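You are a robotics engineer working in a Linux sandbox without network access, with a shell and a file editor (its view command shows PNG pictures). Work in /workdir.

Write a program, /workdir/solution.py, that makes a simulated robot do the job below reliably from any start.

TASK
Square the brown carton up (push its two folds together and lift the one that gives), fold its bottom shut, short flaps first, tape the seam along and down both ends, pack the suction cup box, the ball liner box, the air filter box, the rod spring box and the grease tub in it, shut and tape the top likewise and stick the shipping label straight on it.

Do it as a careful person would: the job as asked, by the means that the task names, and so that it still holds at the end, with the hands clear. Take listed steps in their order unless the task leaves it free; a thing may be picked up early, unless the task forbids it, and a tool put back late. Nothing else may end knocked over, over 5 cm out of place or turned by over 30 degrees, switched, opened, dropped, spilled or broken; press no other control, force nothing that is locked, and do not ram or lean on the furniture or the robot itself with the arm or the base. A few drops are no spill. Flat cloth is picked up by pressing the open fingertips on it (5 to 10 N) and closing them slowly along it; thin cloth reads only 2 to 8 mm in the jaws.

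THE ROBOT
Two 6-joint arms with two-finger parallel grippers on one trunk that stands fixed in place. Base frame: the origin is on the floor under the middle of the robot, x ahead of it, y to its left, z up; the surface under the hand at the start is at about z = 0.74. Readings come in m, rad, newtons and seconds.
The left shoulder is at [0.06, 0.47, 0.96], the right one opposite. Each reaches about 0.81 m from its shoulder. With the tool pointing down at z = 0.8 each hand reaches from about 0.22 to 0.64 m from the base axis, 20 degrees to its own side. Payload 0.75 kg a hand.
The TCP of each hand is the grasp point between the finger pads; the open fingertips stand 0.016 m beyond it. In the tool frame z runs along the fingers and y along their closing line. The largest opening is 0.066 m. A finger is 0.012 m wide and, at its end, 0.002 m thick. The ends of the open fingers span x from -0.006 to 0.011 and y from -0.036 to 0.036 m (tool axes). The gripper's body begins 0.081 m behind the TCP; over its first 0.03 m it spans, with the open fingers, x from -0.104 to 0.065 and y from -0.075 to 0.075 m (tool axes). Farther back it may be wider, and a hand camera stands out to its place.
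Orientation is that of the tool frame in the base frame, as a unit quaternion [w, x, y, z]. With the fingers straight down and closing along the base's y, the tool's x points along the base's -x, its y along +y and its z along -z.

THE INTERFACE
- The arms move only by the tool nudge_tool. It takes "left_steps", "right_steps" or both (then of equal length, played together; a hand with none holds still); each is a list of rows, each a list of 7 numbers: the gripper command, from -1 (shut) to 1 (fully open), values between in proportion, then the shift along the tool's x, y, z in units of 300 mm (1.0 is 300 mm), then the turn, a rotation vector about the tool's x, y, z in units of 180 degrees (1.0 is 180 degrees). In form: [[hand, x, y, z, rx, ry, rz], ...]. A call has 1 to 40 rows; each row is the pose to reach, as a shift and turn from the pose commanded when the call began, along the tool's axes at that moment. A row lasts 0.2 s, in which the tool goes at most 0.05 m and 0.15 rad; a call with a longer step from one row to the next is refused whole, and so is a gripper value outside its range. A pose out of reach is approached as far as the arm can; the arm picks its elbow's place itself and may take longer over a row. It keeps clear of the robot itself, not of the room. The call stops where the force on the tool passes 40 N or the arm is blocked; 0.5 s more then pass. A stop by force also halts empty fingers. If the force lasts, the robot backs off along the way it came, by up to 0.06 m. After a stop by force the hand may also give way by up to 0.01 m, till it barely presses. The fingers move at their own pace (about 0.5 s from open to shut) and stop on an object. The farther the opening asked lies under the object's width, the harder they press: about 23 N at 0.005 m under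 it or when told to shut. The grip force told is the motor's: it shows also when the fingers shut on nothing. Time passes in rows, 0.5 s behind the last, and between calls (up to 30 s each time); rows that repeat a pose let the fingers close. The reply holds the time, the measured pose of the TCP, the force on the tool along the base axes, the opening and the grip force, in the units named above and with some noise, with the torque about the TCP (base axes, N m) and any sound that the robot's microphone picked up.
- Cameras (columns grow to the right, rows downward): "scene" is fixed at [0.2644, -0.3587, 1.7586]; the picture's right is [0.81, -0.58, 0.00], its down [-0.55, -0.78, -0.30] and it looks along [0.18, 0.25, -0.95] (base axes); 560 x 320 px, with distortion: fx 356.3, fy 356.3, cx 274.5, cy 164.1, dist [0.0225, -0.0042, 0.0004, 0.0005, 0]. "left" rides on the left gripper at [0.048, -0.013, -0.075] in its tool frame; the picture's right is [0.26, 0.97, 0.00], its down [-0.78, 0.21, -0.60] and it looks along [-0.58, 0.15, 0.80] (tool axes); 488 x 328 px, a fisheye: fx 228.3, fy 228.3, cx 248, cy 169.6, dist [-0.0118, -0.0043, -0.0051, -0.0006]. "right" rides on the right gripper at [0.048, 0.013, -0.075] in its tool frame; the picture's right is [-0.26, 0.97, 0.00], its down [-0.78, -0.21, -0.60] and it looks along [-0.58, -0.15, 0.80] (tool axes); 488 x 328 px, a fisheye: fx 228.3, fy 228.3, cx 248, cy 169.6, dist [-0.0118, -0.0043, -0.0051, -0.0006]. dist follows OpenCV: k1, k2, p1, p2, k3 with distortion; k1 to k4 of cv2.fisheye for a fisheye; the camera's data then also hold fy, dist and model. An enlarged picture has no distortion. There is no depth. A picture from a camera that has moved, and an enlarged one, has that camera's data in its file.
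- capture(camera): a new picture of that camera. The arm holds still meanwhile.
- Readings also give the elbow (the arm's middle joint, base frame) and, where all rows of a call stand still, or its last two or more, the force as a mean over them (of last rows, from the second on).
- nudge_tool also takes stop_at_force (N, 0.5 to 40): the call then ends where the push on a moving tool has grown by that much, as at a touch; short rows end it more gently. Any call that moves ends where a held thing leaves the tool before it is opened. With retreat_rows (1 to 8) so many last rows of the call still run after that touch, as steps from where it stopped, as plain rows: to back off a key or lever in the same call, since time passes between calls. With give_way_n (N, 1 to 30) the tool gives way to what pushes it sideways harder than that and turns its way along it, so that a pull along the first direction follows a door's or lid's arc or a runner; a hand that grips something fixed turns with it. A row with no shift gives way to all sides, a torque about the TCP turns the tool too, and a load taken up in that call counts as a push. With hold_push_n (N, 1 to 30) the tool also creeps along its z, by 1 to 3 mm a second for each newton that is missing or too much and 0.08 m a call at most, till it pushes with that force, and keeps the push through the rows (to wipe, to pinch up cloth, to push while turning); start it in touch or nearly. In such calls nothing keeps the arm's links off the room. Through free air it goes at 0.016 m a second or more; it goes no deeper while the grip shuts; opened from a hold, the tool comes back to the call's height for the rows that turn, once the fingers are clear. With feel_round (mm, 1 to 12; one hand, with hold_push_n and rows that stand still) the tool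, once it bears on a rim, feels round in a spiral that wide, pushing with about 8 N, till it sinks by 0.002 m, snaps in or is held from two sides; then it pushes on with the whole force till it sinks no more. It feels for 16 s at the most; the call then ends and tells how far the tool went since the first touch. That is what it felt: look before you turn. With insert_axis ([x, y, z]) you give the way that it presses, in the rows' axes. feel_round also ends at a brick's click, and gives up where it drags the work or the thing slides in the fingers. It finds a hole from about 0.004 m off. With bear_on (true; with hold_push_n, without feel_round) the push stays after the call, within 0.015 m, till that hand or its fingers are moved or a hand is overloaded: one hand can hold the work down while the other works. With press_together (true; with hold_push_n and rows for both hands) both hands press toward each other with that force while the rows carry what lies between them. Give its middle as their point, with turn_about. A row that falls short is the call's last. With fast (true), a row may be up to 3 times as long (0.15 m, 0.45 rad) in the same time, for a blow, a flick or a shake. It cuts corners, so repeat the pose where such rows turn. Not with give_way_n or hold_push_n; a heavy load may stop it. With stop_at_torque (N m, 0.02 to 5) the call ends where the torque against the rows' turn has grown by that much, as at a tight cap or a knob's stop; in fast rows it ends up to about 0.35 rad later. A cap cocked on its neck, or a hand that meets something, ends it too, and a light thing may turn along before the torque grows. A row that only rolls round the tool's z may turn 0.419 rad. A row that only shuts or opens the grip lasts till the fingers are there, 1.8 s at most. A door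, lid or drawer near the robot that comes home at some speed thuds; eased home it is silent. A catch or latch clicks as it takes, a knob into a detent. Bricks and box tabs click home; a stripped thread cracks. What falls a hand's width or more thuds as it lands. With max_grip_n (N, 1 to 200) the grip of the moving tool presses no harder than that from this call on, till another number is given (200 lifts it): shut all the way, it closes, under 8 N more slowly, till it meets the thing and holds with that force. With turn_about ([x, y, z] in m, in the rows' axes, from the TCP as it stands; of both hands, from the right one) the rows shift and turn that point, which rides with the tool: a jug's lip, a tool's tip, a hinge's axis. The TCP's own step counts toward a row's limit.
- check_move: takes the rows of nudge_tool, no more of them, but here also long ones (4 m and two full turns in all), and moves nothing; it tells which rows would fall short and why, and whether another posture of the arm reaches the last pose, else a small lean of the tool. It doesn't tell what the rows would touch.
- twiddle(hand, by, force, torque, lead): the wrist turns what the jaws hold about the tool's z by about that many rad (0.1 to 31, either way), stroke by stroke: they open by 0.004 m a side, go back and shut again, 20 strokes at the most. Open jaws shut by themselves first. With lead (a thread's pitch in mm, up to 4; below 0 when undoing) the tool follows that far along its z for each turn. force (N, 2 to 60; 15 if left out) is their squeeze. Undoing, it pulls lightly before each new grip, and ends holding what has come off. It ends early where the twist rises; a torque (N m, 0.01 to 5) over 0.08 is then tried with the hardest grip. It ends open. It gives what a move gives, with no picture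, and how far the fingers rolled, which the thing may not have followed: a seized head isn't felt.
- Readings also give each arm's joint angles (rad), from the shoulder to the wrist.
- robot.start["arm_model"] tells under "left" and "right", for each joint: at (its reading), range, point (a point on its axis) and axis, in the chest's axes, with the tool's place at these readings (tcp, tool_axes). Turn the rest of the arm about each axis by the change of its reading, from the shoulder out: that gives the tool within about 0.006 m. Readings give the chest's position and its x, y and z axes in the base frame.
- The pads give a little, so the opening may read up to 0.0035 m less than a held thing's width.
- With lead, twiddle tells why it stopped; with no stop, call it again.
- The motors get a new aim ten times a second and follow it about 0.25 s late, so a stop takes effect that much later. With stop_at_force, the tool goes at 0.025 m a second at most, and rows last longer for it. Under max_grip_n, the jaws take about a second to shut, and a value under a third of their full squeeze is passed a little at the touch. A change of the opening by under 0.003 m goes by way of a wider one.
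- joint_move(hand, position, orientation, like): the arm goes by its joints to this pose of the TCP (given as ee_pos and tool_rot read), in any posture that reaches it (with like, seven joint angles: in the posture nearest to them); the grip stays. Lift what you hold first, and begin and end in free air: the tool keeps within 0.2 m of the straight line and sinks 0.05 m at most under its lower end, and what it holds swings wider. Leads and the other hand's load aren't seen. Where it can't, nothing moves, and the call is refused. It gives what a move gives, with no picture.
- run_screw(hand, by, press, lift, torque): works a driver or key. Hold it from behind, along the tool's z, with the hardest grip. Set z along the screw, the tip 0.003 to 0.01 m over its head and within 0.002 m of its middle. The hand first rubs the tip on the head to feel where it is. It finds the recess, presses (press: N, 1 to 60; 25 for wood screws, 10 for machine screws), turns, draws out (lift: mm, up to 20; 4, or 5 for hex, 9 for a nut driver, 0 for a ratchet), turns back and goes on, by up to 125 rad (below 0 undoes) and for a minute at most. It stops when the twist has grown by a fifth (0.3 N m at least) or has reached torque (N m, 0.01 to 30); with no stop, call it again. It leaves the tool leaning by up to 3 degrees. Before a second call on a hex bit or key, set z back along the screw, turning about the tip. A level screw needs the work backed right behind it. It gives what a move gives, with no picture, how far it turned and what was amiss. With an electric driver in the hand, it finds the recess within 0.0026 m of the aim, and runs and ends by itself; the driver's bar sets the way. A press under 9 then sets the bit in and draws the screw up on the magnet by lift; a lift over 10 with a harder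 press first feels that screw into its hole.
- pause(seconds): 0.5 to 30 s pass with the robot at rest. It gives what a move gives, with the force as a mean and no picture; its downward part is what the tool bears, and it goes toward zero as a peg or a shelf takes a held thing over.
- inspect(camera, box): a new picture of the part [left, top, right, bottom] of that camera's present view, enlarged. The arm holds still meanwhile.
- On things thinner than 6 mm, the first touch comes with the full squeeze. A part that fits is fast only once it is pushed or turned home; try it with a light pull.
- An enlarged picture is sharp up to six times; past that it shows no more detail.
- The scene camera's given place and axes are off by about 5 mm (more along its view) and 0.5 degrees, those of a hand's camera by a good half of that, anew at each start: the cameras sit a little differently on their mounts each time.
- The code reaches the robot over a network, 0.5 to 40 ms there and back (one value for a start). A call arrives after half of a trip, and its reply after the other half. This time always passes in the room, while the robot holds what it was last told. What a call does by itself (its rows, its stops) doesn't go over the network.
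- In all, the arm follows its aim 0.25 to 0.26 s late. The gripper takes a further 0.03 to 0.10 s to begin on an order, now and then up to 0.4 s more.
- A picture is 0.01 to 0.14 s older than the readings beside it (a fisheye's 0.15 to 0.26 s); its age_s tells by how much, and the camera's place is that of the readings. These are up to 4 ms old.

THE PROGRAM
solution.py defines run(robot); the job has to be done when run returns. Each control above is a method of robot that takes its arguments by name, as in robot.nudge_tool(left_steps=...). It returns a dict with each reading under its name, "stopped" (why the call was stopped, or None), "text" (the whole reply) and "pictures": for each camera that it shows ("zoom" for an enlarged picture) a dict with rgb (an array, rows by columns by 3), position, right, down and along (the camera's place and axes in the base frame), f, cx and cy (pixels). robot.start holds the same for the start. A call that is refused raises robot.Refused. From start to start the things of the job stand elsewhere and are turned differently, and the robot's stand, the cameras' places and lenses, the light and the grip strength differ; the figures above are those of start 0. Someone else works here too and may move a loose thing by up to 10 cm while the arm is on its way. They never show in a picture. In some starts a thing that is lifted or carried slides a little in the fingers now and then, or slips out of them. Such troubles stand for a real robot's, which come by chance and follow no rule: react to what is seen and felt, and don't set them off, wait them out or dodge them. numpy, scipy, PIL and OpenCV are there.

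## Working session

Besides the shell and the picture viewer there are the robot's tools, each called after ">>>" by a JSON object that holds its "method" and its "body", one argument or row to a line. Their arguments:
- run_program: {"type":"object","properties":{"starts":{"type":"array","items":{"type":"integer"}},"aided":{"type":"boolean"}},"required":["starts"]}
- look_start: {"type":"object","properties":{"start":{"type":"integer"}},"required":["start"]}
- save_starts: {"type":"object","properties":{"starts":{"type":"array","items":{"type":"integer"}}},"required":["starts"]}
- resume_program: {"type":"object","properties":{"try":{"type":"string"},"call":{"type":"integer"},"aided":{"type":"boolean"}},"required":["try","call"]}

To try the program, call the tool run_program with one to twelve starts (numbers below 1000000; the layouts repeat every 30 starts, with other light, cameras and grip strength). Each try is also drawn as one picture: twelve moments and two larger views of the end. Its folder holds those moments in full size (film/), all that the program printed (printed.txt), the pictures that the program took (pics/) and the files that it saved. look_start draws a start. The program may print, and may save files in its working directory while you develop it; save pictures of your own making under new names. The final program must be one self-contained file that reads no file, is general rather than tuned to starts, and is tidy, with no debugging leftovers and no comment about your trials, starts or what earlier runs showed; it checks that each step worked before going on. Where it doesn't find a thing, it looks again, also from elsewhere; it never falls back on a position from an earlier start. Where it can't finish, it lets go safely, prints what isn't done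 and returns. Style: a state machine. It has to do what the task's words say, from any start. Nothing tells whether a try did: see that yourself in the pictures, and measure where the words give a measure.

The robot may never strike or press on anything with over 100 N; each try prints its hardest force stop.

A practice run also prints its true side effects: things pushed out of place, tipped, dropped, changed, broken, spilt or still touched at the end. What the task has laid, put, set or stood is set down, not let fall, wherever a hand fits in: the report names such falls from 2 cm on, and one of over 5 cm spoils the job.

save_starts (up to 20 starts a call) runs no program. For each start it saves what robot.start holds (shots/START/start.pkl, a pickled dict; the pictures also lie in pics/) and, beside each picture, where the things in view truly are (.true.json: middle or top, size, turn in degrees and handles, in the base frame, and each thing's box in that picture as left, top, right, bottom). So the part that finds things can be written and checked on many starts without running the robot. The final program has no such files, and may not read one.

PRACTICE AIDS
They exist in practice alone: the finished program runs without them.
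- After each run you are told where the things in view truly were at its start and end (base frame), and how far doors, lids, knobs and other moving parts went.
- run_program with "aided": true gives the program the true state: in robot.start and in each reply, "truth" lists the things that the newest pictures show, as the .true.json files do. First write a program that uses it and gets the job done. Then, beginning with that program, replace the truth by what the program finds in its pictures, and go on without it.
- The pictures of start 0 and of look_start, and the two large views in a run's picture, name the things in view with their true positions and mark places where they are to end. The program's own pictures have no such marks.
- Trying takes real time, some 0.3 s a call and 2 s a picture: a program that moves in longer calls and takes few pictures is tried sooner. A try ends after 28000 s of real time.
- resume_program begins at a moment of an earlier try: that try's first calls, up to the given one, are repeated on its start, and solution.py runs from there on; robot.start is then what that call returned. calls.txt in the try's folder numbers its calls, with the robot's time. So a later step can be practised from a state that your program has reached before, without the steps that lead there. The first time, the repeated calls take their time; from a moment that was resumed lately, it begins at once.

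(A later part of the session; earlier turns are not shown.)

```bash
cd /workdir; cat f/e_moves.py
```

```text
# ---------------------------------------------------------------- the hands' work, as lists of strokes

Stroke = namedtuple('Stroke', 'speed ways hold may_stop check', defaults=[False, None])
POINT = V(0, 0, TIP[2])
OUTSIDE = HALF_LENGTH + CARD / 2
TUBE_SLIDE, TUBE_REST = 0.122, 84       # how far squaring slides the carton, and the angle that it springs back to
SHORT_REST, SPREAD_REST = 68, -63       # where flaps come to rest after being bent right in or right out
SHUT_REST, GATHERED_REST = 53, -16      # where long flaps do after being shut, or being pushed back from outside
BOTTOM_UP, ON_SIDE, UPRIGHT = 0.854, 0.823, 0.81    # how high the carton is held by its ends when it rests in these ways


def stroke(speed, hold=0, **ways):
    return Stroke(speed, {hand: [way] if isinstance(way, tuple) else way for hand, way in ways.items()}, hold)


def together(speed, pairs, hold=0):
    return stroke(speed, hold, left=[pair[0] for pair in pairs], right=[pair[1] for pair in pairs])


def home(part):
    """The same stroke, where meeting a firm stop is as good as getting to its end."""
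    return part._replace(may_stop=True)


def on_flap(part, hand):
    """The same stroke, after which a hand has to have a flap between its fingers."""
    return part._replace(check=(lambda arms: arms[hand].width > 0.001, 'the fingers have missed the flap'))


def on_ends(part):
    """The same stroke, after which the carton has to be between the hands."""
    return part._replace(check=(lambda arms: norm(arms.left.tip - arms.right.tip) > 0.227, 'the carton is not between the hands'))


def on_top(part, hand, carton):
    """The same stroke, after which a hand has to rest on the shut flaps."""
    return part._replace(check=(lambda arms: -0.008 < arms[hand].tip[2] - carton.crease < 0.016, 'the flaps do not lie shut'))


def keys_of(strokes, hand):
    return [key for part in strokes for key in part.ways.get(hand, [])]


def mix(start, end, share):
    """A carton or tube part of the way from one place to another."""
    return end._replace(x=start.x + share * (end.x - start.x), y=start.y + share * (end.y - start.y),
                        yaw=start.yaw + share * wrap(end.yaw - start.yaw))


def dragging(flat, goal, shoulders):
    """Both hands press on the flat carton and slide it."""
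    def both(share, up, press=0, pull=0):
        tube, keys = mix(flat, goal, share), []
        for along, shoulder in zip((0.03, 0.3), shoulders):
            aside = 0.085 * (norm((shoulder - flat.fold - flat.along * along) * FLAT) > 0.68) * np.sign(cross(flat.along, shoulder - flat.fold)[2])
            start, end, now = (place.fold + rotz(place.yaw) @ V(along, aside, 0) for place in (flat, goal, tube))
            toward = (shoulder - start) * FLAT
            R = leaning(toward, np.interp(norm(toward), (0.5, 0.72), (5, 45)), toward)
            keys.append((*tip_at(now + UP * (0.009 + up), R, 0), pull * (end - start) / max(norm(end - start), 0.015) - press * UP))
        return keys

    return [together(0.1, [both(0, 0.08), both(0, 0.015)]), together(0.03, [both(0, -0.001), both(0, -0.001, 7)], 1),
            together(0.06, [both(share, -0.001, 7, 4) for share in np.linspace(0.25, 1, 4)], 2),
            together(0.02, [both(1, 0), both(1, 0.008)]), together(0.1, [both(1, 0.08)])]


def fold_key(flat, hand, along, up, lean=None, push=0, press=0, tip=TIP):
    """An open hand beside a fold of the flat carton, pushing toward the other fold and pressing down."""
    toward = flat.along * (1 if hand == 'right' else -1)
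    if lean is None:
        lean = 8 if hand == 'right' else 27
    return (*tip_at(flat.fold + flat.along * along + UP * up, leaning(toward, lean, toward), OPEN, tip), -push * toward - press * UP)


def beside_folds(flat, up):
    return [fold_key(flat, 'left', -0.016, up), fold_key(flat, 'right', 0.409, up)]


def squeezing(flat, floors, push, lift):
    """The left hand stops its fold on the table while the right one pushes the other in and lifts it."""
    return [fold_key(flat, 'left', -0.003, floors[0] - 0.002, push=push, press=5),
            fold_key(flat, 'right', 0.396 - 0.15 * lift, floors[1] + lift, push=push)]


def raising_walls(flat, floors=(0, 0)):
    """The right hand takes the rising fold up and well past square, so that it springs back square."""
    def slide(angle):
        return TUBE_SLIDE * (cosd(45) - cosd(np.clip(angle, 45, 105))) / (cosd(45) - cosd(105))

    def behind(angle, push):
        if angle <= 45:
            return squeezing(flat, floors, push, 0)[0]
        up = np.interp(angle, (50, 70, 90), (0.009, 0.018, 0.025))
        return fold_key(flat, 'left', slide(angle) + (up - 0.007) * cosd(angle) / sind(angle), up,
                        np.interp(angle, (50, 70, 105), (27, 33, 58)), push)

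    def corner(angle, overlap, press, push=0):
        return fold_key(flat, 'right', slide(angle) - overlap + 0.232 + 0.16 * cosd(angle), 0.004 + 0.16 * sind(angle) - press,
                        np.interp(angle, (30, 60, 100), (8, 0, -32)), push, tip=V(-0.005, 0, 0))

    def both(angle):
        push = np.interp(angle, (30, 60, 105), (13, 7, 3))
        return behind(angle, push), corner(angle, 0.003, np.interp(angle, (80, 105), (0, 0.006)), push)

    p, R, *_ = behind(105, 0)
    return [together(0.04, [both(angle) for angle in (32, 45, 52, 60, 70, 80, 90, 100, 105)], 1),
            stroke(0.06, left=[(p - flat.along * back + UP * up, R) for back, up in ((0.03, 0.015), (0.07, 0.04), (0.14, 0.08))],
                   right=[corner(angle, 0.008, 0.007) for angle in (112, 118, 122)]),
            home(stroke(0.03, 2, right=[corner(angle, 0.004, 0.007) for angle in (128, 135)])),
            stroke(0.04, right=[corner(angle, 0, -0.002) for angle in range(124, 79, -11)]),
            stroke(0.08, right=corner(80, -0.02, -0.052))]


def opened(flat):
    return Tube(*(flat.fold + flat.along * TUBE_SLIDE)[:2].tolist(), flat.yaw, TUBE_REST)


def tipping(start, end, top, tilts):
    """Both hands squeeze the carton by its ends and carry it, by way of a height, while the left one tips it away from the robot.

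    start and end each give the middle of the line between the hands and that line's yaw.
    """
    def both(share, z, tilt, gap=-0.004):
        yaw = start[1] + share * wrap(end[1] - start[1])
        t, centre, keys = heading(yaw), (start[0] + share * (end[0] - start[0])) * FLAT + UP * z, []
        right = heading(min(yaw, 78 + yaw / 4)), 0.15 * tilt - 12, np.interp(z, (UPRIGHT, ON_SIDE), (33, 27)), 0
        for sign, axis, turn, cone, opening in ((-1, t, tilt, 30, OPEN), (1, *right)):
            side = rot(axis, turn) @ UP
            R = frame(sign * axis * cosd(cone) - side * sind(cone), -side)
            keys.append((*tip_at(centre - sign * t * (OUTSIDE + gap), R, opening, POINT), sign * t * 8 * (gap < 0)))
        return keys

    low, high, (first, last) = start[0][2], end[0][2], tilts
    carry = [both(share, np.interp(share, (0.15, 0.45, 0.8, 1), (min(top, low + 0.04), top, top, high + 0.015)),
                  np.interp(share, (0.15, 1), tilts)) for share in np.linspace(0.15, 1, 7)]
    return [together(0.1, [both(0, low + 0.08, first, 0.035), both(0, low, first, 0.025)]),
            on_ends(together(0.03, [both(0, low, first, 0), both(0, low, first)], 1)),
            together(0.08, carry), on_ends(together(0.03, [both(1, high, last)], 1)),
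            together(0.04, [both(1, high, last, 0), both(1, high, last, 0.025)]), together(0.1, [both(1, high + 0.08, last * 2 / 3, 0.04)])]


def held_at(carton, height):
    return carton.centre + UP * height, carton.yaw


def standing(tube, goal):
    """The tube is tipped up, so that its bottom flaps point upward."""
    return tipping((tube.middle, tube.yaw + 180), held_at(goal, TABLE + FLAT_HALF[1]), 0.91, (-45, 45))


def folding_short(carton):
    """Both short flaps are pushed in at once, as far as they go."""
    def both(angle, gap=0.0, up=0.0):
        keys = []
        for side, leans, aside in (('near', (35, 30, 28), 0.12), ('far', (22, 15, 12), 0.22)):
            out = carton.hinge(side)[1]
            z = -(UP + out * math.tan(math.radians(np.interp(angle, (0, 90, 135), leans))) - carton.across * aside)
            reach = np.interp(angle, (0, 90, 140), (0.06, 0.055, 0.06))
            point = carton.on_flap(side, angle, reach, 0.004 + gap) + carton.across * 0.015 + UP * up
            keys.append(tip_at(point, frame(z, -carton.across), 0))
        return keys

    start = min(carton.near, carton.far)
    return [together(0.1, [both(start, 0.02, 0.05), both(start, 0.02)]),
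            together(0.05, [both(angle) for angle in np.linspace(start, 115, 9)]), home(together(0.05, [both(130), both(145)], 2)),
            together(0.05, [both(angle) for angle in (110, 85, 60)]), together(0.1, [both(45, 0.02, 0.05)])]


def pulling(carton, goal):
    """The right hand pinches the right long flap and slides the carton by it."""
    def pinch(share, reach, opening):
        place = mix(carton, goal, share)
        return tip_at(place.on_flap('right', carton.right, reach), leaning(place.across, carton.right, place.along), opening)

    return [stroke(0.08, right=[pinch(0, 0.12, 0.05), pinch(0, 0.046, 0.05)]), on_flap(stroke(0.1, 4, right=pinch(0, 0.046, 0)), 'right'),
            stroke(0.07, 2, right=[pinch(share, 0.048, 0) for share in np.linspace(0, 1, 7)]),
            stroke(0.1, 2, right=pinch(1, 0.048, 0.04)), stroke(0.1, right=pinch(1, 0.125, 0.04))]


def flap_pinch(carton, side, angle, opening, back=0.0, press=0.0):
    """The left hand at the near end of a long flap."""
    hinge, out, _ = carton.hinge(side)
    turn = rot(cross(out, UP), angle)
    return tip_at(hinge - UP * press + turn @ (carton.along * (0.089 + back) + UP * (0.05 + 0.3 * back)),
                  turn @ leaning(carton.along, 66, carton.along), opening)


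def flap_press(carton, across, up, opening):
    """The right hand's fingertips on the long flaps."""
    return tip_at(carton.at(-0.03, across, CARD / 2 + up), leaning(carton.along, 0, carton.along), opening)


def folding_left(carton):
    """The right hand holds the short flaps down and the left one pinches the left flap; it folds it; the right hand takes it over."""
    def pinch(angle, opening=0.0, back=0.0, press=0.0):
        return flap_pinch(carton, 'left', angle, opening, back, press)

    t, start = carton.along, carton.left
    R = rot(t, -20) @ leaning(-t, 28, -carton.across)
    wedge = tip_at(carton.at(0.055, 0.008, -0.012), R, OPEN, TIP + LEFT * math.copysign(0.034, R[:, 1] @ t))
    out = [(wedge[0] + unit(UP * 0.88 - t * 0.47) * away, R) for away in (0.035, 0.12)]
    return ([stroke(0.08, left=[raised(pinch(start, 0.052, 0.076), 0.02), pinch(start, 0.052, 0.056)],
                    right=[raised(wedge, 0.14), raised(wedge, 0.05)]),
             stroke(0.04, 1, left=pinch(start, 0.052), right=wedge), on_flap(stroke(0.1, 4, left=pinch(start)), 'left')],
            [stroke(0.04, 1, left=[pinch(angle, press=0.004) for angle in np.linspace(start, 52, 7)])],
            [stroke(0.04, left=pinch(55, press=0.004), right=out[0]), stroke(0.12, right=out[1]),
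             stroke(0.1, 1, left=[pinch(angle, press=0.004) for angle in (60, 70, 78)], right=flap_press(carton, 0.028, 0.09, 0)),
             stroke(0.12, right=flap_press(carton, 0.028, 0.025, 0)), stroke(0.03, 1, right=flap_press(carton, 0.028, 0.003, 0)),
             stroke(0.1, 2, left=pinch(78, 0.012)), stroke(0.05, left=pinch(78, 0.012, 0.056)),
             on_top(stroke(0.03, 1, right=flap_press(carton, 0.028, -0.012, 0)), 'right', carton),
             stroke(0.12, left=pinch(40, 0.04, 0.07))])


def folding_right(carton, held):
    """The left hand pinches the right flap; it folds it; the right hand leaves the left flap, where it was held, to take both."""
    def pinch(angle, opening=0.0, back=0.0, press=0.0):
        return flap_pinch(carton, 'right', angle, opening, back, press)

    start, landing = carton.right, ((0.02, 0.048), (0.016, 0.03), (0.004, 0.015), (0, 0.003))
    return ([stroke(0.1, left=pinch(start, 0.052, 0.066)), stroke(0.05, 1, left=pinch(start, 0.052)),
             on_flap(stroke(0.1, 4, left=pinch(start)), 'left')],
            [stroke(0.04, 1, left=[pinch(angle, press=0.004) for angle in np.linspace(start, 76, 9)])],
            [stroke(0.05, right=[raised(held, 0.024), flap_press(carton, 0.042, 0.05, 0)]),
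             stroke(0.1, 2, right=flap_press(carton, 0.042, 0.05, OPEN)),
             stroke(0.04, 1, right=[flap_press(carton, across, up, OPEN) for across, up in landing]),
             stroke(0.1, 2, left=pinch(78, 0.012)), stroke(0.05, left=pinch(78, 0.012, 0.056)),
             on_top(stroke(0.03, 1, right=flap_press(carton, 0, -0.018, OPEN)), 'right', carton),
             stroke(0.12, left=raised(pinch(60, 0.012, 0.096), 0.05))])


def pressing(carton, across, depth, opening):
    """The right hand comes down on flaps that stand half shut."""
    return [stroke(0.1, 1, right=[flap_press(carton, across, up, opening) for up in (0.1, 0.06)]),
            on_top(stroke(0.035, 1, right=flap_press(carton, across, -depth, opening)), 'right', carton)]


def straddling(carton):
    """The left hand presses both long flaps down at the near end."""
    key = tip_at(carton.at(0.07, 0, CARD / 2), leaning(carton.along, 35, carton.along), OPEN)
    return [stroke(0.1, 1, left=[(key[0] + carton.along * 0.04 + UP * 0.07, *key[1:]), raised(key, 0.018)]),
            on_top(stroke(0.03, 1, left=raised(key, -0.022)), 'left', carton)]


def carrying(keys, carton, goal):
    """Both hands, at these keys on the carton, slide it to a goal."""
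    def moved(share):
        place = mix(carton, goal, share)
        turn = rotz(place.yaw - carton.yaw)
        return [(place.centre + turn @ (p - carton.centre), turn @ R) for p, R in keys]

    return [together(0.025, [moved(0.5), moved(1)], 2)]


def steadying(carton, lean):
    """The left hand presses on the left flap, out of the gun's way."""
    toward = carton.across * cosd(40) + carton.along * sind(40)
    key = tip_at(carton.at(0, 0.05, CARD / 2), leaning(toward, lean, toward), 0)
    return [stroke(0.1, left=[raised(key, 0.08), raised(key, 0.02)]), stroke(0.03, 1, left=raised(key, -0.025))]


class Seat(namedtuple('Seat', 'droop along across')):
    """How the gun sits in the right hand: it swings about the pads till its handle bears on the hand."""

    def tool(self, p, R):
        """The tool's pose for a pose of the gun."""
        return p + R @ V(self.along, 0.035, self.across), R @ frame(V(sind(self.droop), 0, -cosd(self.droop)), AHEAD)

    def gun(self, p, R):
        offset, turn = self.tool(np.zeros(3), np.eye(3))
        return p - R @ turn.T @ offset, R @ turn.T


PICKED, DROOPED = Seat(10, -0.1875, -0.0035), Seat(48, -0.195, -0.004)


def fit_seat(picture, tool):
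    """The gun's seat in a hand that has this pose, or None."""
    def score(x):
        p, R = Seat(*x).gun(*tool)
        return picture.support(*roll_lines(p, R, picture.eye), 1.5).mean() + gun_match(picture, p, R, GUN_LOOKS[2:])

    starts = itertools.product(range(12, 67, 2), (-0.203, -0.195, -0.187, -0.179), (-0.009, -0.003, 0.003))
    best = climb(score, max(starts, key=score), V(0.5, 0.001, 0.001))
    return Seat(*best.tolist()) if score(best) > 0.7 else None


def gun_arc(gun, angle, turn):
    """The hand on the handle, when the gun is tipped up on its head by an angle."""
    p, R = PICKED.tool(*gun)
    head = (gun[0] + gun[1] @ V(0.0105, 0.034, 0)) * FLAT + UP * (TABLE + 0.003)
    return head + rot(gun[1][:, 1], angle) @ (p - head), rotz(turn) @ R


def gun_upright(point, travel, lean):
    """The pose of the gun with its roller on a point and its handle leaning the way that it travels."""
    u, v = -travel * sind(lean) - UP * cosd(lean), -travel * cosd(lean) + UP * sind(lean)
    return point, np.column_stack([u, v, cross(u, v)])


def taping(carton, seat, tilt):
    """The roller's way: up the far end, with the gun at this tilt, and onto the top; along the rest of it, down the near end and off."""
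    def roller(speed, *places):
        return stroke(speed, 1, right=[(*seat.tool(*gun_upright(carton.at(along, 0, CARD / 2 + up), t, lean)), 0, push * way)
                                       for along, up, lean, push, way in places])

    t, wall, top = carton.along, OUTSIDE + ROLLER_RADIUS, ROLLER_RADIUS - 0.008
    steep, low = (82, -0.054) if carton.crease == Carton.ON_FLAPS else (72, -0.042)
    return ([roller(0.1, (-0.153, 0.05, 14, 0, t), (-0.153, 0.015, 14, 0, t), (-0.15, low, tilt, 0, t)),
             roller(0.03, (0.002 - wall, low, tilt, 0, t), (0.01 - wall, low, tilt, 8, t)),
             roller(0.012, (0.01 - wall, -0.03, tilt + 1, 8, t), (0.01 - wall, -0.002, tilt + 6, 8, t)),
             roller(0.02, (0.006 - wall, 0.012, tilt + 8, 1, t), (0.006 - OUTSIDE, 0.018, 14, 0, t), (0.01 - OUTSIDE, top, 14, 6, -UP)),
             roller(0.02, (-0.04, top, 16, 6, -UP))],
            [roller(0.025, (0.04, top, 28, 6, -UP), (0.095, top, 38, 6, -UP), (OUTSIDE + 0.001, top, 43, 5, -UP)),
             roller(0.04, (OUTSIDE + 0.012, top, 50, 0, t), (OUTSIDE + 0.04, 0.004, 66, 0, t), (OUTSIDE + 0.038, -0.005, steep, 0, t)),
             roller(0.03, (wall - 0.018, -0.005, steep, 2, -t)), roller(0.012, (wall - 0.018, low - 0.002, steep, 2, -t)),
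             roller(0.05, (wall + 0.008, low, steep, 0, t), (OUTSIDE + 0.035, 0, 70, 0, t), (OUTSIDE + 0.04, 0.06, 55, 0, t)),
             roller(0.1, (0, 0.12, 25, 0, t))])


def spreading(carton, stretch):
    """Both long flaps are bent right out, to let the hand into the carton; the left hand leans more by stretch."""
    def both(angle, reach=0.055, gap=0.0):
        t, m, lean = carton.along, carton.across, np.interp(-angle, (0, 90), (25, 20))
        return [tip_at(carton.on_flap(side, angle, reach, -0.005 - gap) + t * 0.06, R, 0)
                for side, R in (('left', leaning(m + 1.2 * t, lean + stretch, t)), ('right', leaning(-m, lean, -m)))]

    start = min(carton.left, carton.right, 0)
    return [together(0.08, [both(start, 0.125, 0.01), both(start, 0.1, 0.022), both(start, gap=0.022)]),
            together(0.045, [both(angle) for angle in np.linspace(start, -110, 8)]), home(together(0.045, [both(-122), both(-135)], 2)),
            together(0.05, [both(angle) for angle in (-110, -85, -60, -40)]),
            together(0.1, [[raised(key, 0.08) for key in both(-40)]])]


def gathering(carton):
    """Both long flaps are pushed back past upright."""
    def both(angle, reach=None):
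        t, m = carton.along, carton.across
        reach = reach or np.interp(angle, (-80, -50, 0), (0.08, 0.065, 0.055))
        return [tip_at(carton.on_flap('left', angle, reach, 0.004) + t * 0.085,
                       leaning(0.35 * m + t, np.interp(angle, (-50, 30), (66, 55)), t), 0),
                tip_at(carton.on_flap('right', angle, reach, 0.004) + t * 0.065,
                       leaning(-m, np.interp(angle, (-60, 0), (28, 22)), -m), OPEN)]

    return [together(0.08, [[raised(key, 0.1) for key in both(-85, 0.105)], both(-85, 0.105)]),
            together(0.045, [both(angle) for angle in range(-80, 26, 15)], 2), together(0.05, [both(0), both(-30)]),
            together(0.1, [[raised(key, 0.08) for key in both(-45, 0.07)]])]


Grasp = namedtuple('Grasp', 'turn lean roll')


def good_key(box, grasp):
    """The hand round the upper part of a good, closing across its width."""
    R = box.axes @ rotz(grasp.turn) @ rot(AHEAD, grasp.roll) @ rot(LEFT, grasp.lean) @ np.diag([-1., 1., -1.])
    return box.centre + UP * (box.half[2] - 0.002 - 0.008 * (1 - cosd(grasp.lean))), R


def label_key(point, ahead, swing, opening):
    """The left hand with its fingers one over the other, pointing a little below level and swung about their closing line."""
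    return tip_at(point, frame(ahead * cosd(26) - UP * sind(26), cross(ahead, UP)) @ rot(LEFT, swing), opening)


def peeling(label, swing):
    """The left hand pinches the label's free end and draws it off the feeder."""
    def key(along, up, opening):
        return label_key(label.centre + label.axes[:, 0] * (along - LABEL_HALF[0]) + UP * up, label.axes[:, 0], swing, opening)

    return [stroke(0.12, left=[key(-0.06, 0.09, 0.03), key(-0.04, 0.005, 0.03)]), stroke(0.04, 1, left=key(0.012, 0, 0.03)),
            stroke(0.1, 4, left=key(0.012, 0, 0)), stroke(0.035, left=[key(-0.04, 0.01, 0), key(-0.11, 0.04, 0)]),
            stroke(0.08, left=key(-0.11, 0.15, 0))]


def dabbing(point, along, lean):
    """The right hand presses on a point of the label and leaves it again."""
    key = tip_at(point, leaning(-along, lean, along), 0.04)
    return [stroke(0.08, right=[raised(key, 0.05), raised(key, 0.012)]), stroke(0.03, 2, right=raised(key, -0.011)),
            stroke(0.06, right=raised(key, 0.05))]


def labelling(carton, swing, lean=12):
    """The left hand lays the label on the left flap; it lets go while the right one holds the label down."""
    def hold(along, up, opening=0):
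        return label_key(carton.at(along - 0.009, LABEL_HALF[1], up), -carton.along, swing, opening)

    far, middle = (dabbing(carton.at(along, LABEL_HALF[1]), carton.along, lean) for along in (-0.042, -0.008))
    return ([stroke(0.08, left=[hold(0.024, 0.12), hold(0.024, 0.075)]),
             stroke(0.03, 1, left=[hold(0.026, 0.058), hold(0.037, 0.035), hold(0.043, 0.013)])],
            [*far, *middle[:2], stroke(0.1, 2, left=hold(0.043, 0.015, 0.008)), stroke(0.03, left=hold(0.08, 0.026, 0.008)),
             stroke(0.1, left=hold(0.14, 0.14, 0.008)), middle[2]])
```

```bash
cd /workdir; cat f/z_dev.py; cat f/c_things.py
```

```text
# ---------------------------------------------------------------- development only
import pickle, os, sys, glob, builtins, time, base64, zlib, traceback
np.set_printoptions(precision=3, suppress=True, linewidth=200)
CK = None
STOP = None
LIMIT = 2400
class Rec:
    def __init__(s, robot):
        s._r = robot; s.start = robot.start; s.Refused = robot.Refused; s.n = 0; s.last = robot.start; s.truth = {}; s.now = {}; s.said = {}
        s.f = open('log.pkl', 'wb'); pickle.dump(('start', {}, robot.start), s.f); s.f.flush()
    def changes(s):
        out = []
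        c, yaw, _ = true_carton(s.now); w = s.now.get('brown carton'); items = {}
        if c is not None: items['C'] = (V(*c, yaw), V(.002, .002, .003, 1.5))
        elif w: items['W'] = (V(*w['centre'], w['yaw'], w['tilt']), V(.002, .002, .003, 1.5, 3))
        for n, t in s.now.items():
            if n.startswith('brown carton ') and 'now' in t:
                k = n.split()[2][0] + n.split()[3][0]
                if k not in ('rw', 'bw'): items[k] = (V(t['now']), 2)
            elif not n.startswith('brown') and 'centre' in t and 'tilt' in t:
                items[n.split()[-2 if 'gun' not in n else -1][:4].upper()] = (V(*t['centre'], t['yaw'] * ('tub' not in n), t['tilt']), V(.004, .004, .004, 5, 5))
        for k, (v, tol) in items.items():
            if k not in s.said or len(s.said[k]) != len(v) or (np.abs(v - s.said[k]) > tol).any():
                s.said[k] = v; out.append(k + (f'{v[0]:.0f}' if len(v) == 1 else mm(v[:3]) + '/'.join(f'{a:.0f}' for a in v[3:])))
        return '>> ' + ' '.join(sorted(out)) if out else ''
    def __getattr__(s, name):
        def call(**k):
            r = getattr(s._r, name)(**k)
            s.n += 1
            if 'clock' in r: s.last = r
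            if name in ('inspect', 'capture'): s.truth = {t['name']: t for t in r.get('truth') or []}
            s.now = {t['name']: t for t in r.get('truth') or []}
            keep = dict(r)
            if name not in ('inspect', 'capture'): keep.pop('pictures', None)
            pickle.dump((name, k, keep), s.f); s.f.flush()
            return r
        return call
def quiet(limit=2100):
    import threading
    sys.stdout = open('out.txt', 'w', buffering=1)
    def bark(): print('WATCHDOG'); os._exit(1)
    t = threading.Timer(limit, bark); t.daemon = True; t.start()
def enc(x):
    if isinstance(x, tuple) and hasattr(x, '_fields'): return ('@', type(x).__name__, [enc(v) for v in x])
    if isinstance(x, dict): return ('@', 'dict', [(enc(k), enc(v)) for k, v in x.items()])
    if isinstance(x, (list, tuple)): return type(x)(enc(v) for v in x)
    return x
def dec(x):
    if isinstance(x, tuple) and len(x) == 3 and isinstance(x[0], str) and x[0] == '@':
        if x[1] == 'dict': return {dec(k): dec(v) for k, v in x[2]}
        if x[1] == 'Good': return [g for g in GOODS if g.name == x[2][0]][0]
        return globals()[x[1]](*[dec(v) for v in x[2]])
    if isinstance(x, (list, tuple)): return type(x)(dec(v) for v in x)
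    return x
def mm(v): return '(' + ' '.join(f'{1000 * a:.0f}' for a in v) + ')'
def true_carton(T):
    th = {n[13:]: t for n, t in T.items() if n.startswith('brown carton ')}
    flaps = ' '.join(f"{n.split()[0][0]}{n.split()[1][0]}{t['now']:.0f}" for n, t in th.items() if 'now' in t)
    c = yaw = None
    if 'inside' in th: c, yaw = V(*th['inside']['top']), th['inside']['yaw'] % 180
    for end in ('top', 'bottom'):
        for a, b, d in (('front', 'back', 90), ('left', 'right', 0)):
            if c is None and f'{a} {end} flap' in th and f'{b} {end} flap' in th:
                p, q = V(*th[f'{a} {end} flap']['pivot']), V(*th[f'{b} {end} flap']['pivot'])
                c, yaw = (p + q) / 2, (bearing(th[f'{a} {end} flap']['axis']) + 90 - d) % 180
    return c, yaw, flaps
class DevArms(Arms):
    def note(s, what, hands, n):
        print(f'  {s.robot.n} {what}', ' | '.join(f'{h[0].upper()} {mm(s[h].tip)} lag{mm(s[h].lag)} F{mm(s[h].force / 1000)} w{s[h].width * 1000:.0f}' for h in hands), *s.heard[n:], s.robot.changes())
    def move(s, speed=0.12, turn=0.6, hold=0, **ways):
        n = len(s.heard)
        try: super().move(speed, turn, hold, **ways)
        finally: s.note('m', ways, n)
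    def call(s, hands, control, **k):
        try: super().call(hands, control, **k)
        except Trouble as t: print('  STOP', str(t)[:110]); raise
    def swing(s, hand, posture, step=1.5):
        n = len(s.heard)
        if step < 1.5: print('  DECLINED', step, s[hand].aim, posture)
        try: super().swing(hand, posture, step)
        finally: s.note('s', [hand], n)
class Dev(Job):
    def __init__(s, robot, ck):
        if not ck:
            globals()['Arms'], old = DevArms, Arms
            super().__init__(robot); globals()['Arms'] = old
            s.first = {k: robot.start[k] for k in robot.start if k not in ('pictures', 'truth', 'text')}
            s.first['pictures'] = {'scene': dict(robot.start['pictures']['scene'], rgb=robot.start['pictures']['scene']['rgb'] * 0)}
            return
        now, robot.start = robot.start, ck['first']
        super().__init__.__func__ and None
        s.arms = DevArms(robot); robot.start = now; robot.n = ck['n']
        s.__dict__.update(dec(ck['job'])); s.first = ck['first']
        s.view = Picture(s.first['pictures']['scene'], *s.camera); s.shots = []
        for h in HANDS: s.arms[h].__dict__.update(dec(ck[h]))
        for k, v in getattr(Dev, 'DEFAULTS', {}).items(): s.__dict__.setdefault(k, v)
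    def save(s, state):
        ck = dict(first=s.first, n=s.arms.robot.n, state=state, job=enc({k: v for k, v in s.__dict__.items() if k not in ('arms', 'view', 'shots', 'first')}),
                  **{h: enc({k: v for k, v in s.arms[h].__dict__.items() if k != 'kin'}) for h in HANDS})
        open(f'ck_{s.arms.robot.n}.bin', 'wb').write(zlib.compress(pickle.dumps(ck)))
    def seek(s, name, *a, **k):
        t0 = time.process_time(); n0 = s.arms.robot.n
        f = super().seek(name, *a, **k); T = s.arms.robot.truth; say = ''
        if name == 'carton':
            c, yaw, flaps = true_carton(T)
            say = f'{mm(f[:2])} yaw {f.yaw:.0f} skew {f.skew:.0f} flaps {np.round(f[4:8])}' + (f' ERR {mm(f.centre[:2] - c[:2])} {wrap(f.yaw - yaw, 180):.1f}' if c is not None else '') + ' true ' + flaps
        elif name in ('flat carton', 'opened carton'):
            c, yaw, flaps = true_carton(T); w = T.get('brown carton'); say = f'{mm(f[:2])} yaw {f.yaw:.1f} angle {f.angle:.0f}'
            if w: say += f" ERR {mm((f.fold + f.along * (CARD / 2 + HALF_LENGTH) - w['centre'])[:2])} {wrap(f.yaw - w['yaw'], 180):.1f}"
            elif c is not None: say += f' ERR~ {wrap(f.yaw - yaw, 180):.1f}'
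            say += ' true ' + flaps
        elif name == 'tape gun':
            t = T.get('red tape gun'); roll = f[0] + f[1] @ ROLL; say = f'{mm(roll)} yaw {bearing(f[1][:, 0]):.1f}'
            if t: say += f" ERR {mm((roll - t['centre'] - rotz(t['yaw']) @ V(0.0345, 0.0077, 0))[:2])} {wrap(bearing(f[1][:, 0]) - t['yaw'], 180):.1f} tilt {t['tilt']}"
        else:
            t = T.get('shipping label' if name == 'label' else name); say = f'{mm(f.centre)} yaw {bearing(f.axes[:, 0]):.0f}'
            if t: say += f" ERR {mm(f.centre - t['centre'])} {wrap(bearing(f.axes[:, 0]) - t['yaw'], 90):.0f} tilt {t['tilt']}"
        print(f'  {s.arms.robot.n} SEE {name} {say} q {QUAL[-1] if QUAL else 0:.2f} cpu {time.process_time() - t0:.1f}'); QUAL.clear()
        return f
    def find_goods(s):
        super().find_goods(); T = s.arms.robot.truth
        print(f'  {s.arms.robot.n} SEE goods', ' '.join(f"{g.tint}{mm(b.centre[:2])}" + (f"E{mm((b.centre - T[g.name]['centre'])[:2])}" if g.name in T else '') for g, b in s.goods.items()))
    def learn(s, *a):
        m = super().learn(*a)
        print(f'  LEARN {m * 1000:.2f} cam', np.degrees(rvec(s.camera[0])).round(2), mm(s.camera[1]), *[np.degrees(s.arms[h].offsets).round(1) for h in HANDS]); return m
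    def correction(s, name, place, shift):
        print(f'  {s.arms.robot.n} HAND', name, shift is not None and mm(shift[:2])); return super().correction(name, place, shift)
    def longest_run(s):
        n = super().longest_run(); print('  ROLL', ''.join(w[0] for w in s.arms.heard), n); return n
    def taping_way(s, *a):
        w = super().taping_way(*a); print('  WAY', w); return w
    def shift(s, good, hand, grasp, goal):
        print('  SHIFT', good.name, hand, grasp, mm(goal.centre)); super().shift(good, hand, grasp, goal)
    def measure_seat(s):
        super().measure_seat(); print('  SEAT', s.seat, s.arms.robot.truth.get('red tape gun'))
QUAL = []
_refine = refine
def refine(*a, **k):
    r = _refine(*a, **k); QUAL.append(float(r[1])); QUAL.sort(); return r
def staged(name, f):
    def g(s):
        r = s.arms.robot
        print(f'== {r.n} {name} t={r.last.get("clock", 0):.0f} cpu={time.process_time():.0f}'); s.save(name)
        if STOP and STOP(s, name): return 'done'
        return f(s)
    return g
def run(robot):
    cv2.setNumThreads(1); quiet(LIMIT)
    for nm in [n for n, f in vars(Job).items() if n in STATES]: setattr(Dev, nm, staged(nm, getattr(Dev, nm)))
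    ck = CK and pickle.loads(zlib.decompress(base64.b64decode(CK)))
    try:
        job = Dev(Rec(robot), ck)
        job.run(*([START or ck['state']] if ck else []))
        print(f'== {job.arms.robot.n} end t={job.arms.robot.last.get("clock", 0):.0f} cpu={time.process_time():.0f}')
        job.arms.robot.inspect(camera='scene', box=[0, 0, *job.view.size.astype(int).tolist()])
        print('TRUE', true_carton(job.arms.robot.truth))
    except Exception: traceback.print_exc(file=sys.stdout)
START = None
STATES = 'survey show_fingers touch_table make_room slide_flat square_up stand_up fold_short fold_left fold_right hold_flaps take_gun tape bring_round lay_on_side set_upright spread pack gather take_label lay_label press_label'.split()


# ---------------------------------------------------------------- the things of the job

HALF_LENGTH, HALF_WIDTH, CARD, FLAP = 0.1165, 0.0812, 0.004, 0.08
SIDES = ('near', 'far', 'left', 'right')
FLAT_HALF = V(0.1955, 0.132, 0.005)
LABEL_HALF, LABEL_Z = V(0.057, 0.038, 0.0), 0.815
FEEDER = block((-0.04, 0.088), (-0.062, 0.062), (TABLE - LABEL_Z, 0))     # in the label's frame
BOARD_SLOPE = 40

# size and slot are in mm; a slot is x, y and turn in the carton, and the tool's two leans there
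Good = namedtuple('Good', 'name tint size slot')
GOODS = [Good('suction cup box', 'teal', (55, 55, 40), (-72, 3, 0, 22, 0)),
         Good('ball liner box', 'green', (60, 40, 30), (60, -27, 180, 18, 10)),
         Good('air filter box', 'blue', (62, 42, 40), (-3, 29, 0, -6, 10)),
         Good('rod spring box', 'red', (62, 40, 28), (71, 26, 180, 20, -10)),
         Good('grease tub', 'yellow', (51, 51, 38), (-8, -28, 0, -20, -10))]
TUB = GOODS[-1]


def drum(centre, radius, low, high, taper=1.0):
    """Points round both ends of an upright cylinder or cone."""
    ring = radius * np.array([heading(angle) for angle in range(0, 360, 12)])
    return np.vstack([V(*centre, low) + taper * ring, V(*centre, high) + ring])


def good_box(good, x, y, yaw, floor=TABLE):
    return Box(V(x, y, floor + good.size[2] / 2000), rotz(yaw), V(*good.size) / 2000)


def good_shape(good, box):
    if good == TUB:
        return drum(box.centre[:2], box.half[0], box.centre[2] - box.half[2], box.centre[2] + box.half[2], 0.86)
    return corners(box)


# The tape gun's frame: from the middle of the roller, x from the handle to the head, z along the roller.
ROLL, ROLL_RADIUS, ROLLER_RADIUS, GUN_Z = V(-0.1075, 0.061, 0), 0.055, 0.0123, 0.7725
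HANDLE = block((-0.2955, -0.1665), (0.0232, 0.0448), (-0.02, 0.0145))
GUN_BOXES = [HANDLE, block((-0.034, 0.013), (-0.013, 0.028), (-0.03, 0.025)), block((-0.19, -0.02), (0.0, 0.07), (-0.0325, -0.025)),
             *(Box(ROLL, rotz(angle), V(0.053, 0.022, 0.028)) for angle in range(0, 180, 45))]
GUN_LOOKS = [('red', drum(ROLL[:2], 0.0365, 0.0255, 0.026)), ('dark', drum((0, 0), ROLLER_RADIUS, 0.012, 0.024)),
             ('red', corners(Box(HANDLE.centre, HANDLE.axes, HANDLE.half - V(0.001, 0.001, 0.004)))),
             ('tape', drum(ROLL[:2], ROLL_RADIUS, -0.024, 0.0245))]


class Carton(namedtuple('Carton', 'x y yaw skew near far left right crease')):
    """The standing carton. yaw points to its near end; the upper flaps' angles count inward from upright.

    crease is the height of the long flaps' creases: it stands on its lower flaps or on its taped bottom.
    """
    ON_FLAPS, ON_BOTTOM = 0.922, 0.846

    @property
    def centre(self):
        return V(self.x, self.y, 0)

    @property
    def along(self):
        return heading(self.yaw)

    @property
    def across(self):
        return heading(self.yaw - 90)

    def at(self, along=0.0, across=0.0, up=0.0):
        """A point toward the near end, toward the left side and above the long creases."""
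        return self.centre + self.along * along + self.across * across + UP * (self.crease + up)

    def hinge(self, side):
        """The middle of a side's upper crease, the side's outward direction and its half length."""
        ends = heading(self.yaw - 90 + self.skew)
        sign = 1 if side in ('near', 'left') else -1
        if side in ('near', 'far'):
            return self.at(sign * HALF_LENGTH, up=-CARD), sign * cross(UP, ends), HALF_WIDTH
        return self.at() + sign * HALF_WIDTH * ends, sign * self.across, HALF_LENGTH

    def on_flap(self, side, angle, reach, gap=0.0):
        """A point off a flap's middle plane, on its outer side, when the flap stands at this angle."""
        hinge, out, _ = self.hinge(side)
        return hinge + (UP * cosd(angle) - out * sind(angle)) * reach + (out * cosd(angle) + UP * sind(angle)) * gap

    def flap(self, side):
        angle, (hinge, out, half) = getattr(self, side), self.hinge(side)
        return Box(self.on_flap(side, angle, FLAP / 2), frame(self.on_flap(side, angle, 1) - hinge, cross(UP, out)),
                   V(half - 0.003, CARD / 2, FLAP / 2))

    def wall(self, side):
        hinge, out, half = self.hinge(side)
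        height = hinge[2] - TABLE
        return Box(hinge - UP * height / 2, frame(UP, cross(UP, out)), V(half + 0.001, CARD / 2, height / 2))

    def boxes(self):
        return [self.flap(side) for side in SIDES] + [self.wall(side) for side in SIDES]

    def bulk(self):
        """The same with the inside filled."""
        height = self.crease - TABLE
        return self.boxes() + [Box(self.at(up=-height / 2), rotz(self.yaw), V(HALF_LENGTH, HALF_WIDTH, height / 2))]


class Tube(namedtuple('Tube', 'x y yaw angle')):
    """The carton lying on a long side. (x, y) is its left fold, yaw points to the right one, angle is how far it is open."""

    @property
    def fold(self):
        return V(self.x, self.y, TABLE)

    @property
    def along(self):
        return heading(self.yaw)

    @property
    def middle(self):
        return self.fold + self.along * (CARD / 2 + HALF_LENGTH + HALF_WIDTH * cosd(self.angle)) + UP * (
            CARD / 2 + HALF_WIDTH * sind(self.angle))

    def boxes(self):
        rise, depth = self.along * cosd(self.angle) + UP * sind(self.angle), cross(UP, self.along)
        return [Box(self.middle + sign * away, frame(run, depth), V(reach, CARD / 2, half))
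                for away, run, reach, half in ((rise * HALF_WIDTH, self.along, 0.132, HALF_LENGTH),
                                               (self.along * HALF_LENGTH, rise, 0.128, HALF_WIDTH)) for sign in (1, -1)]
```

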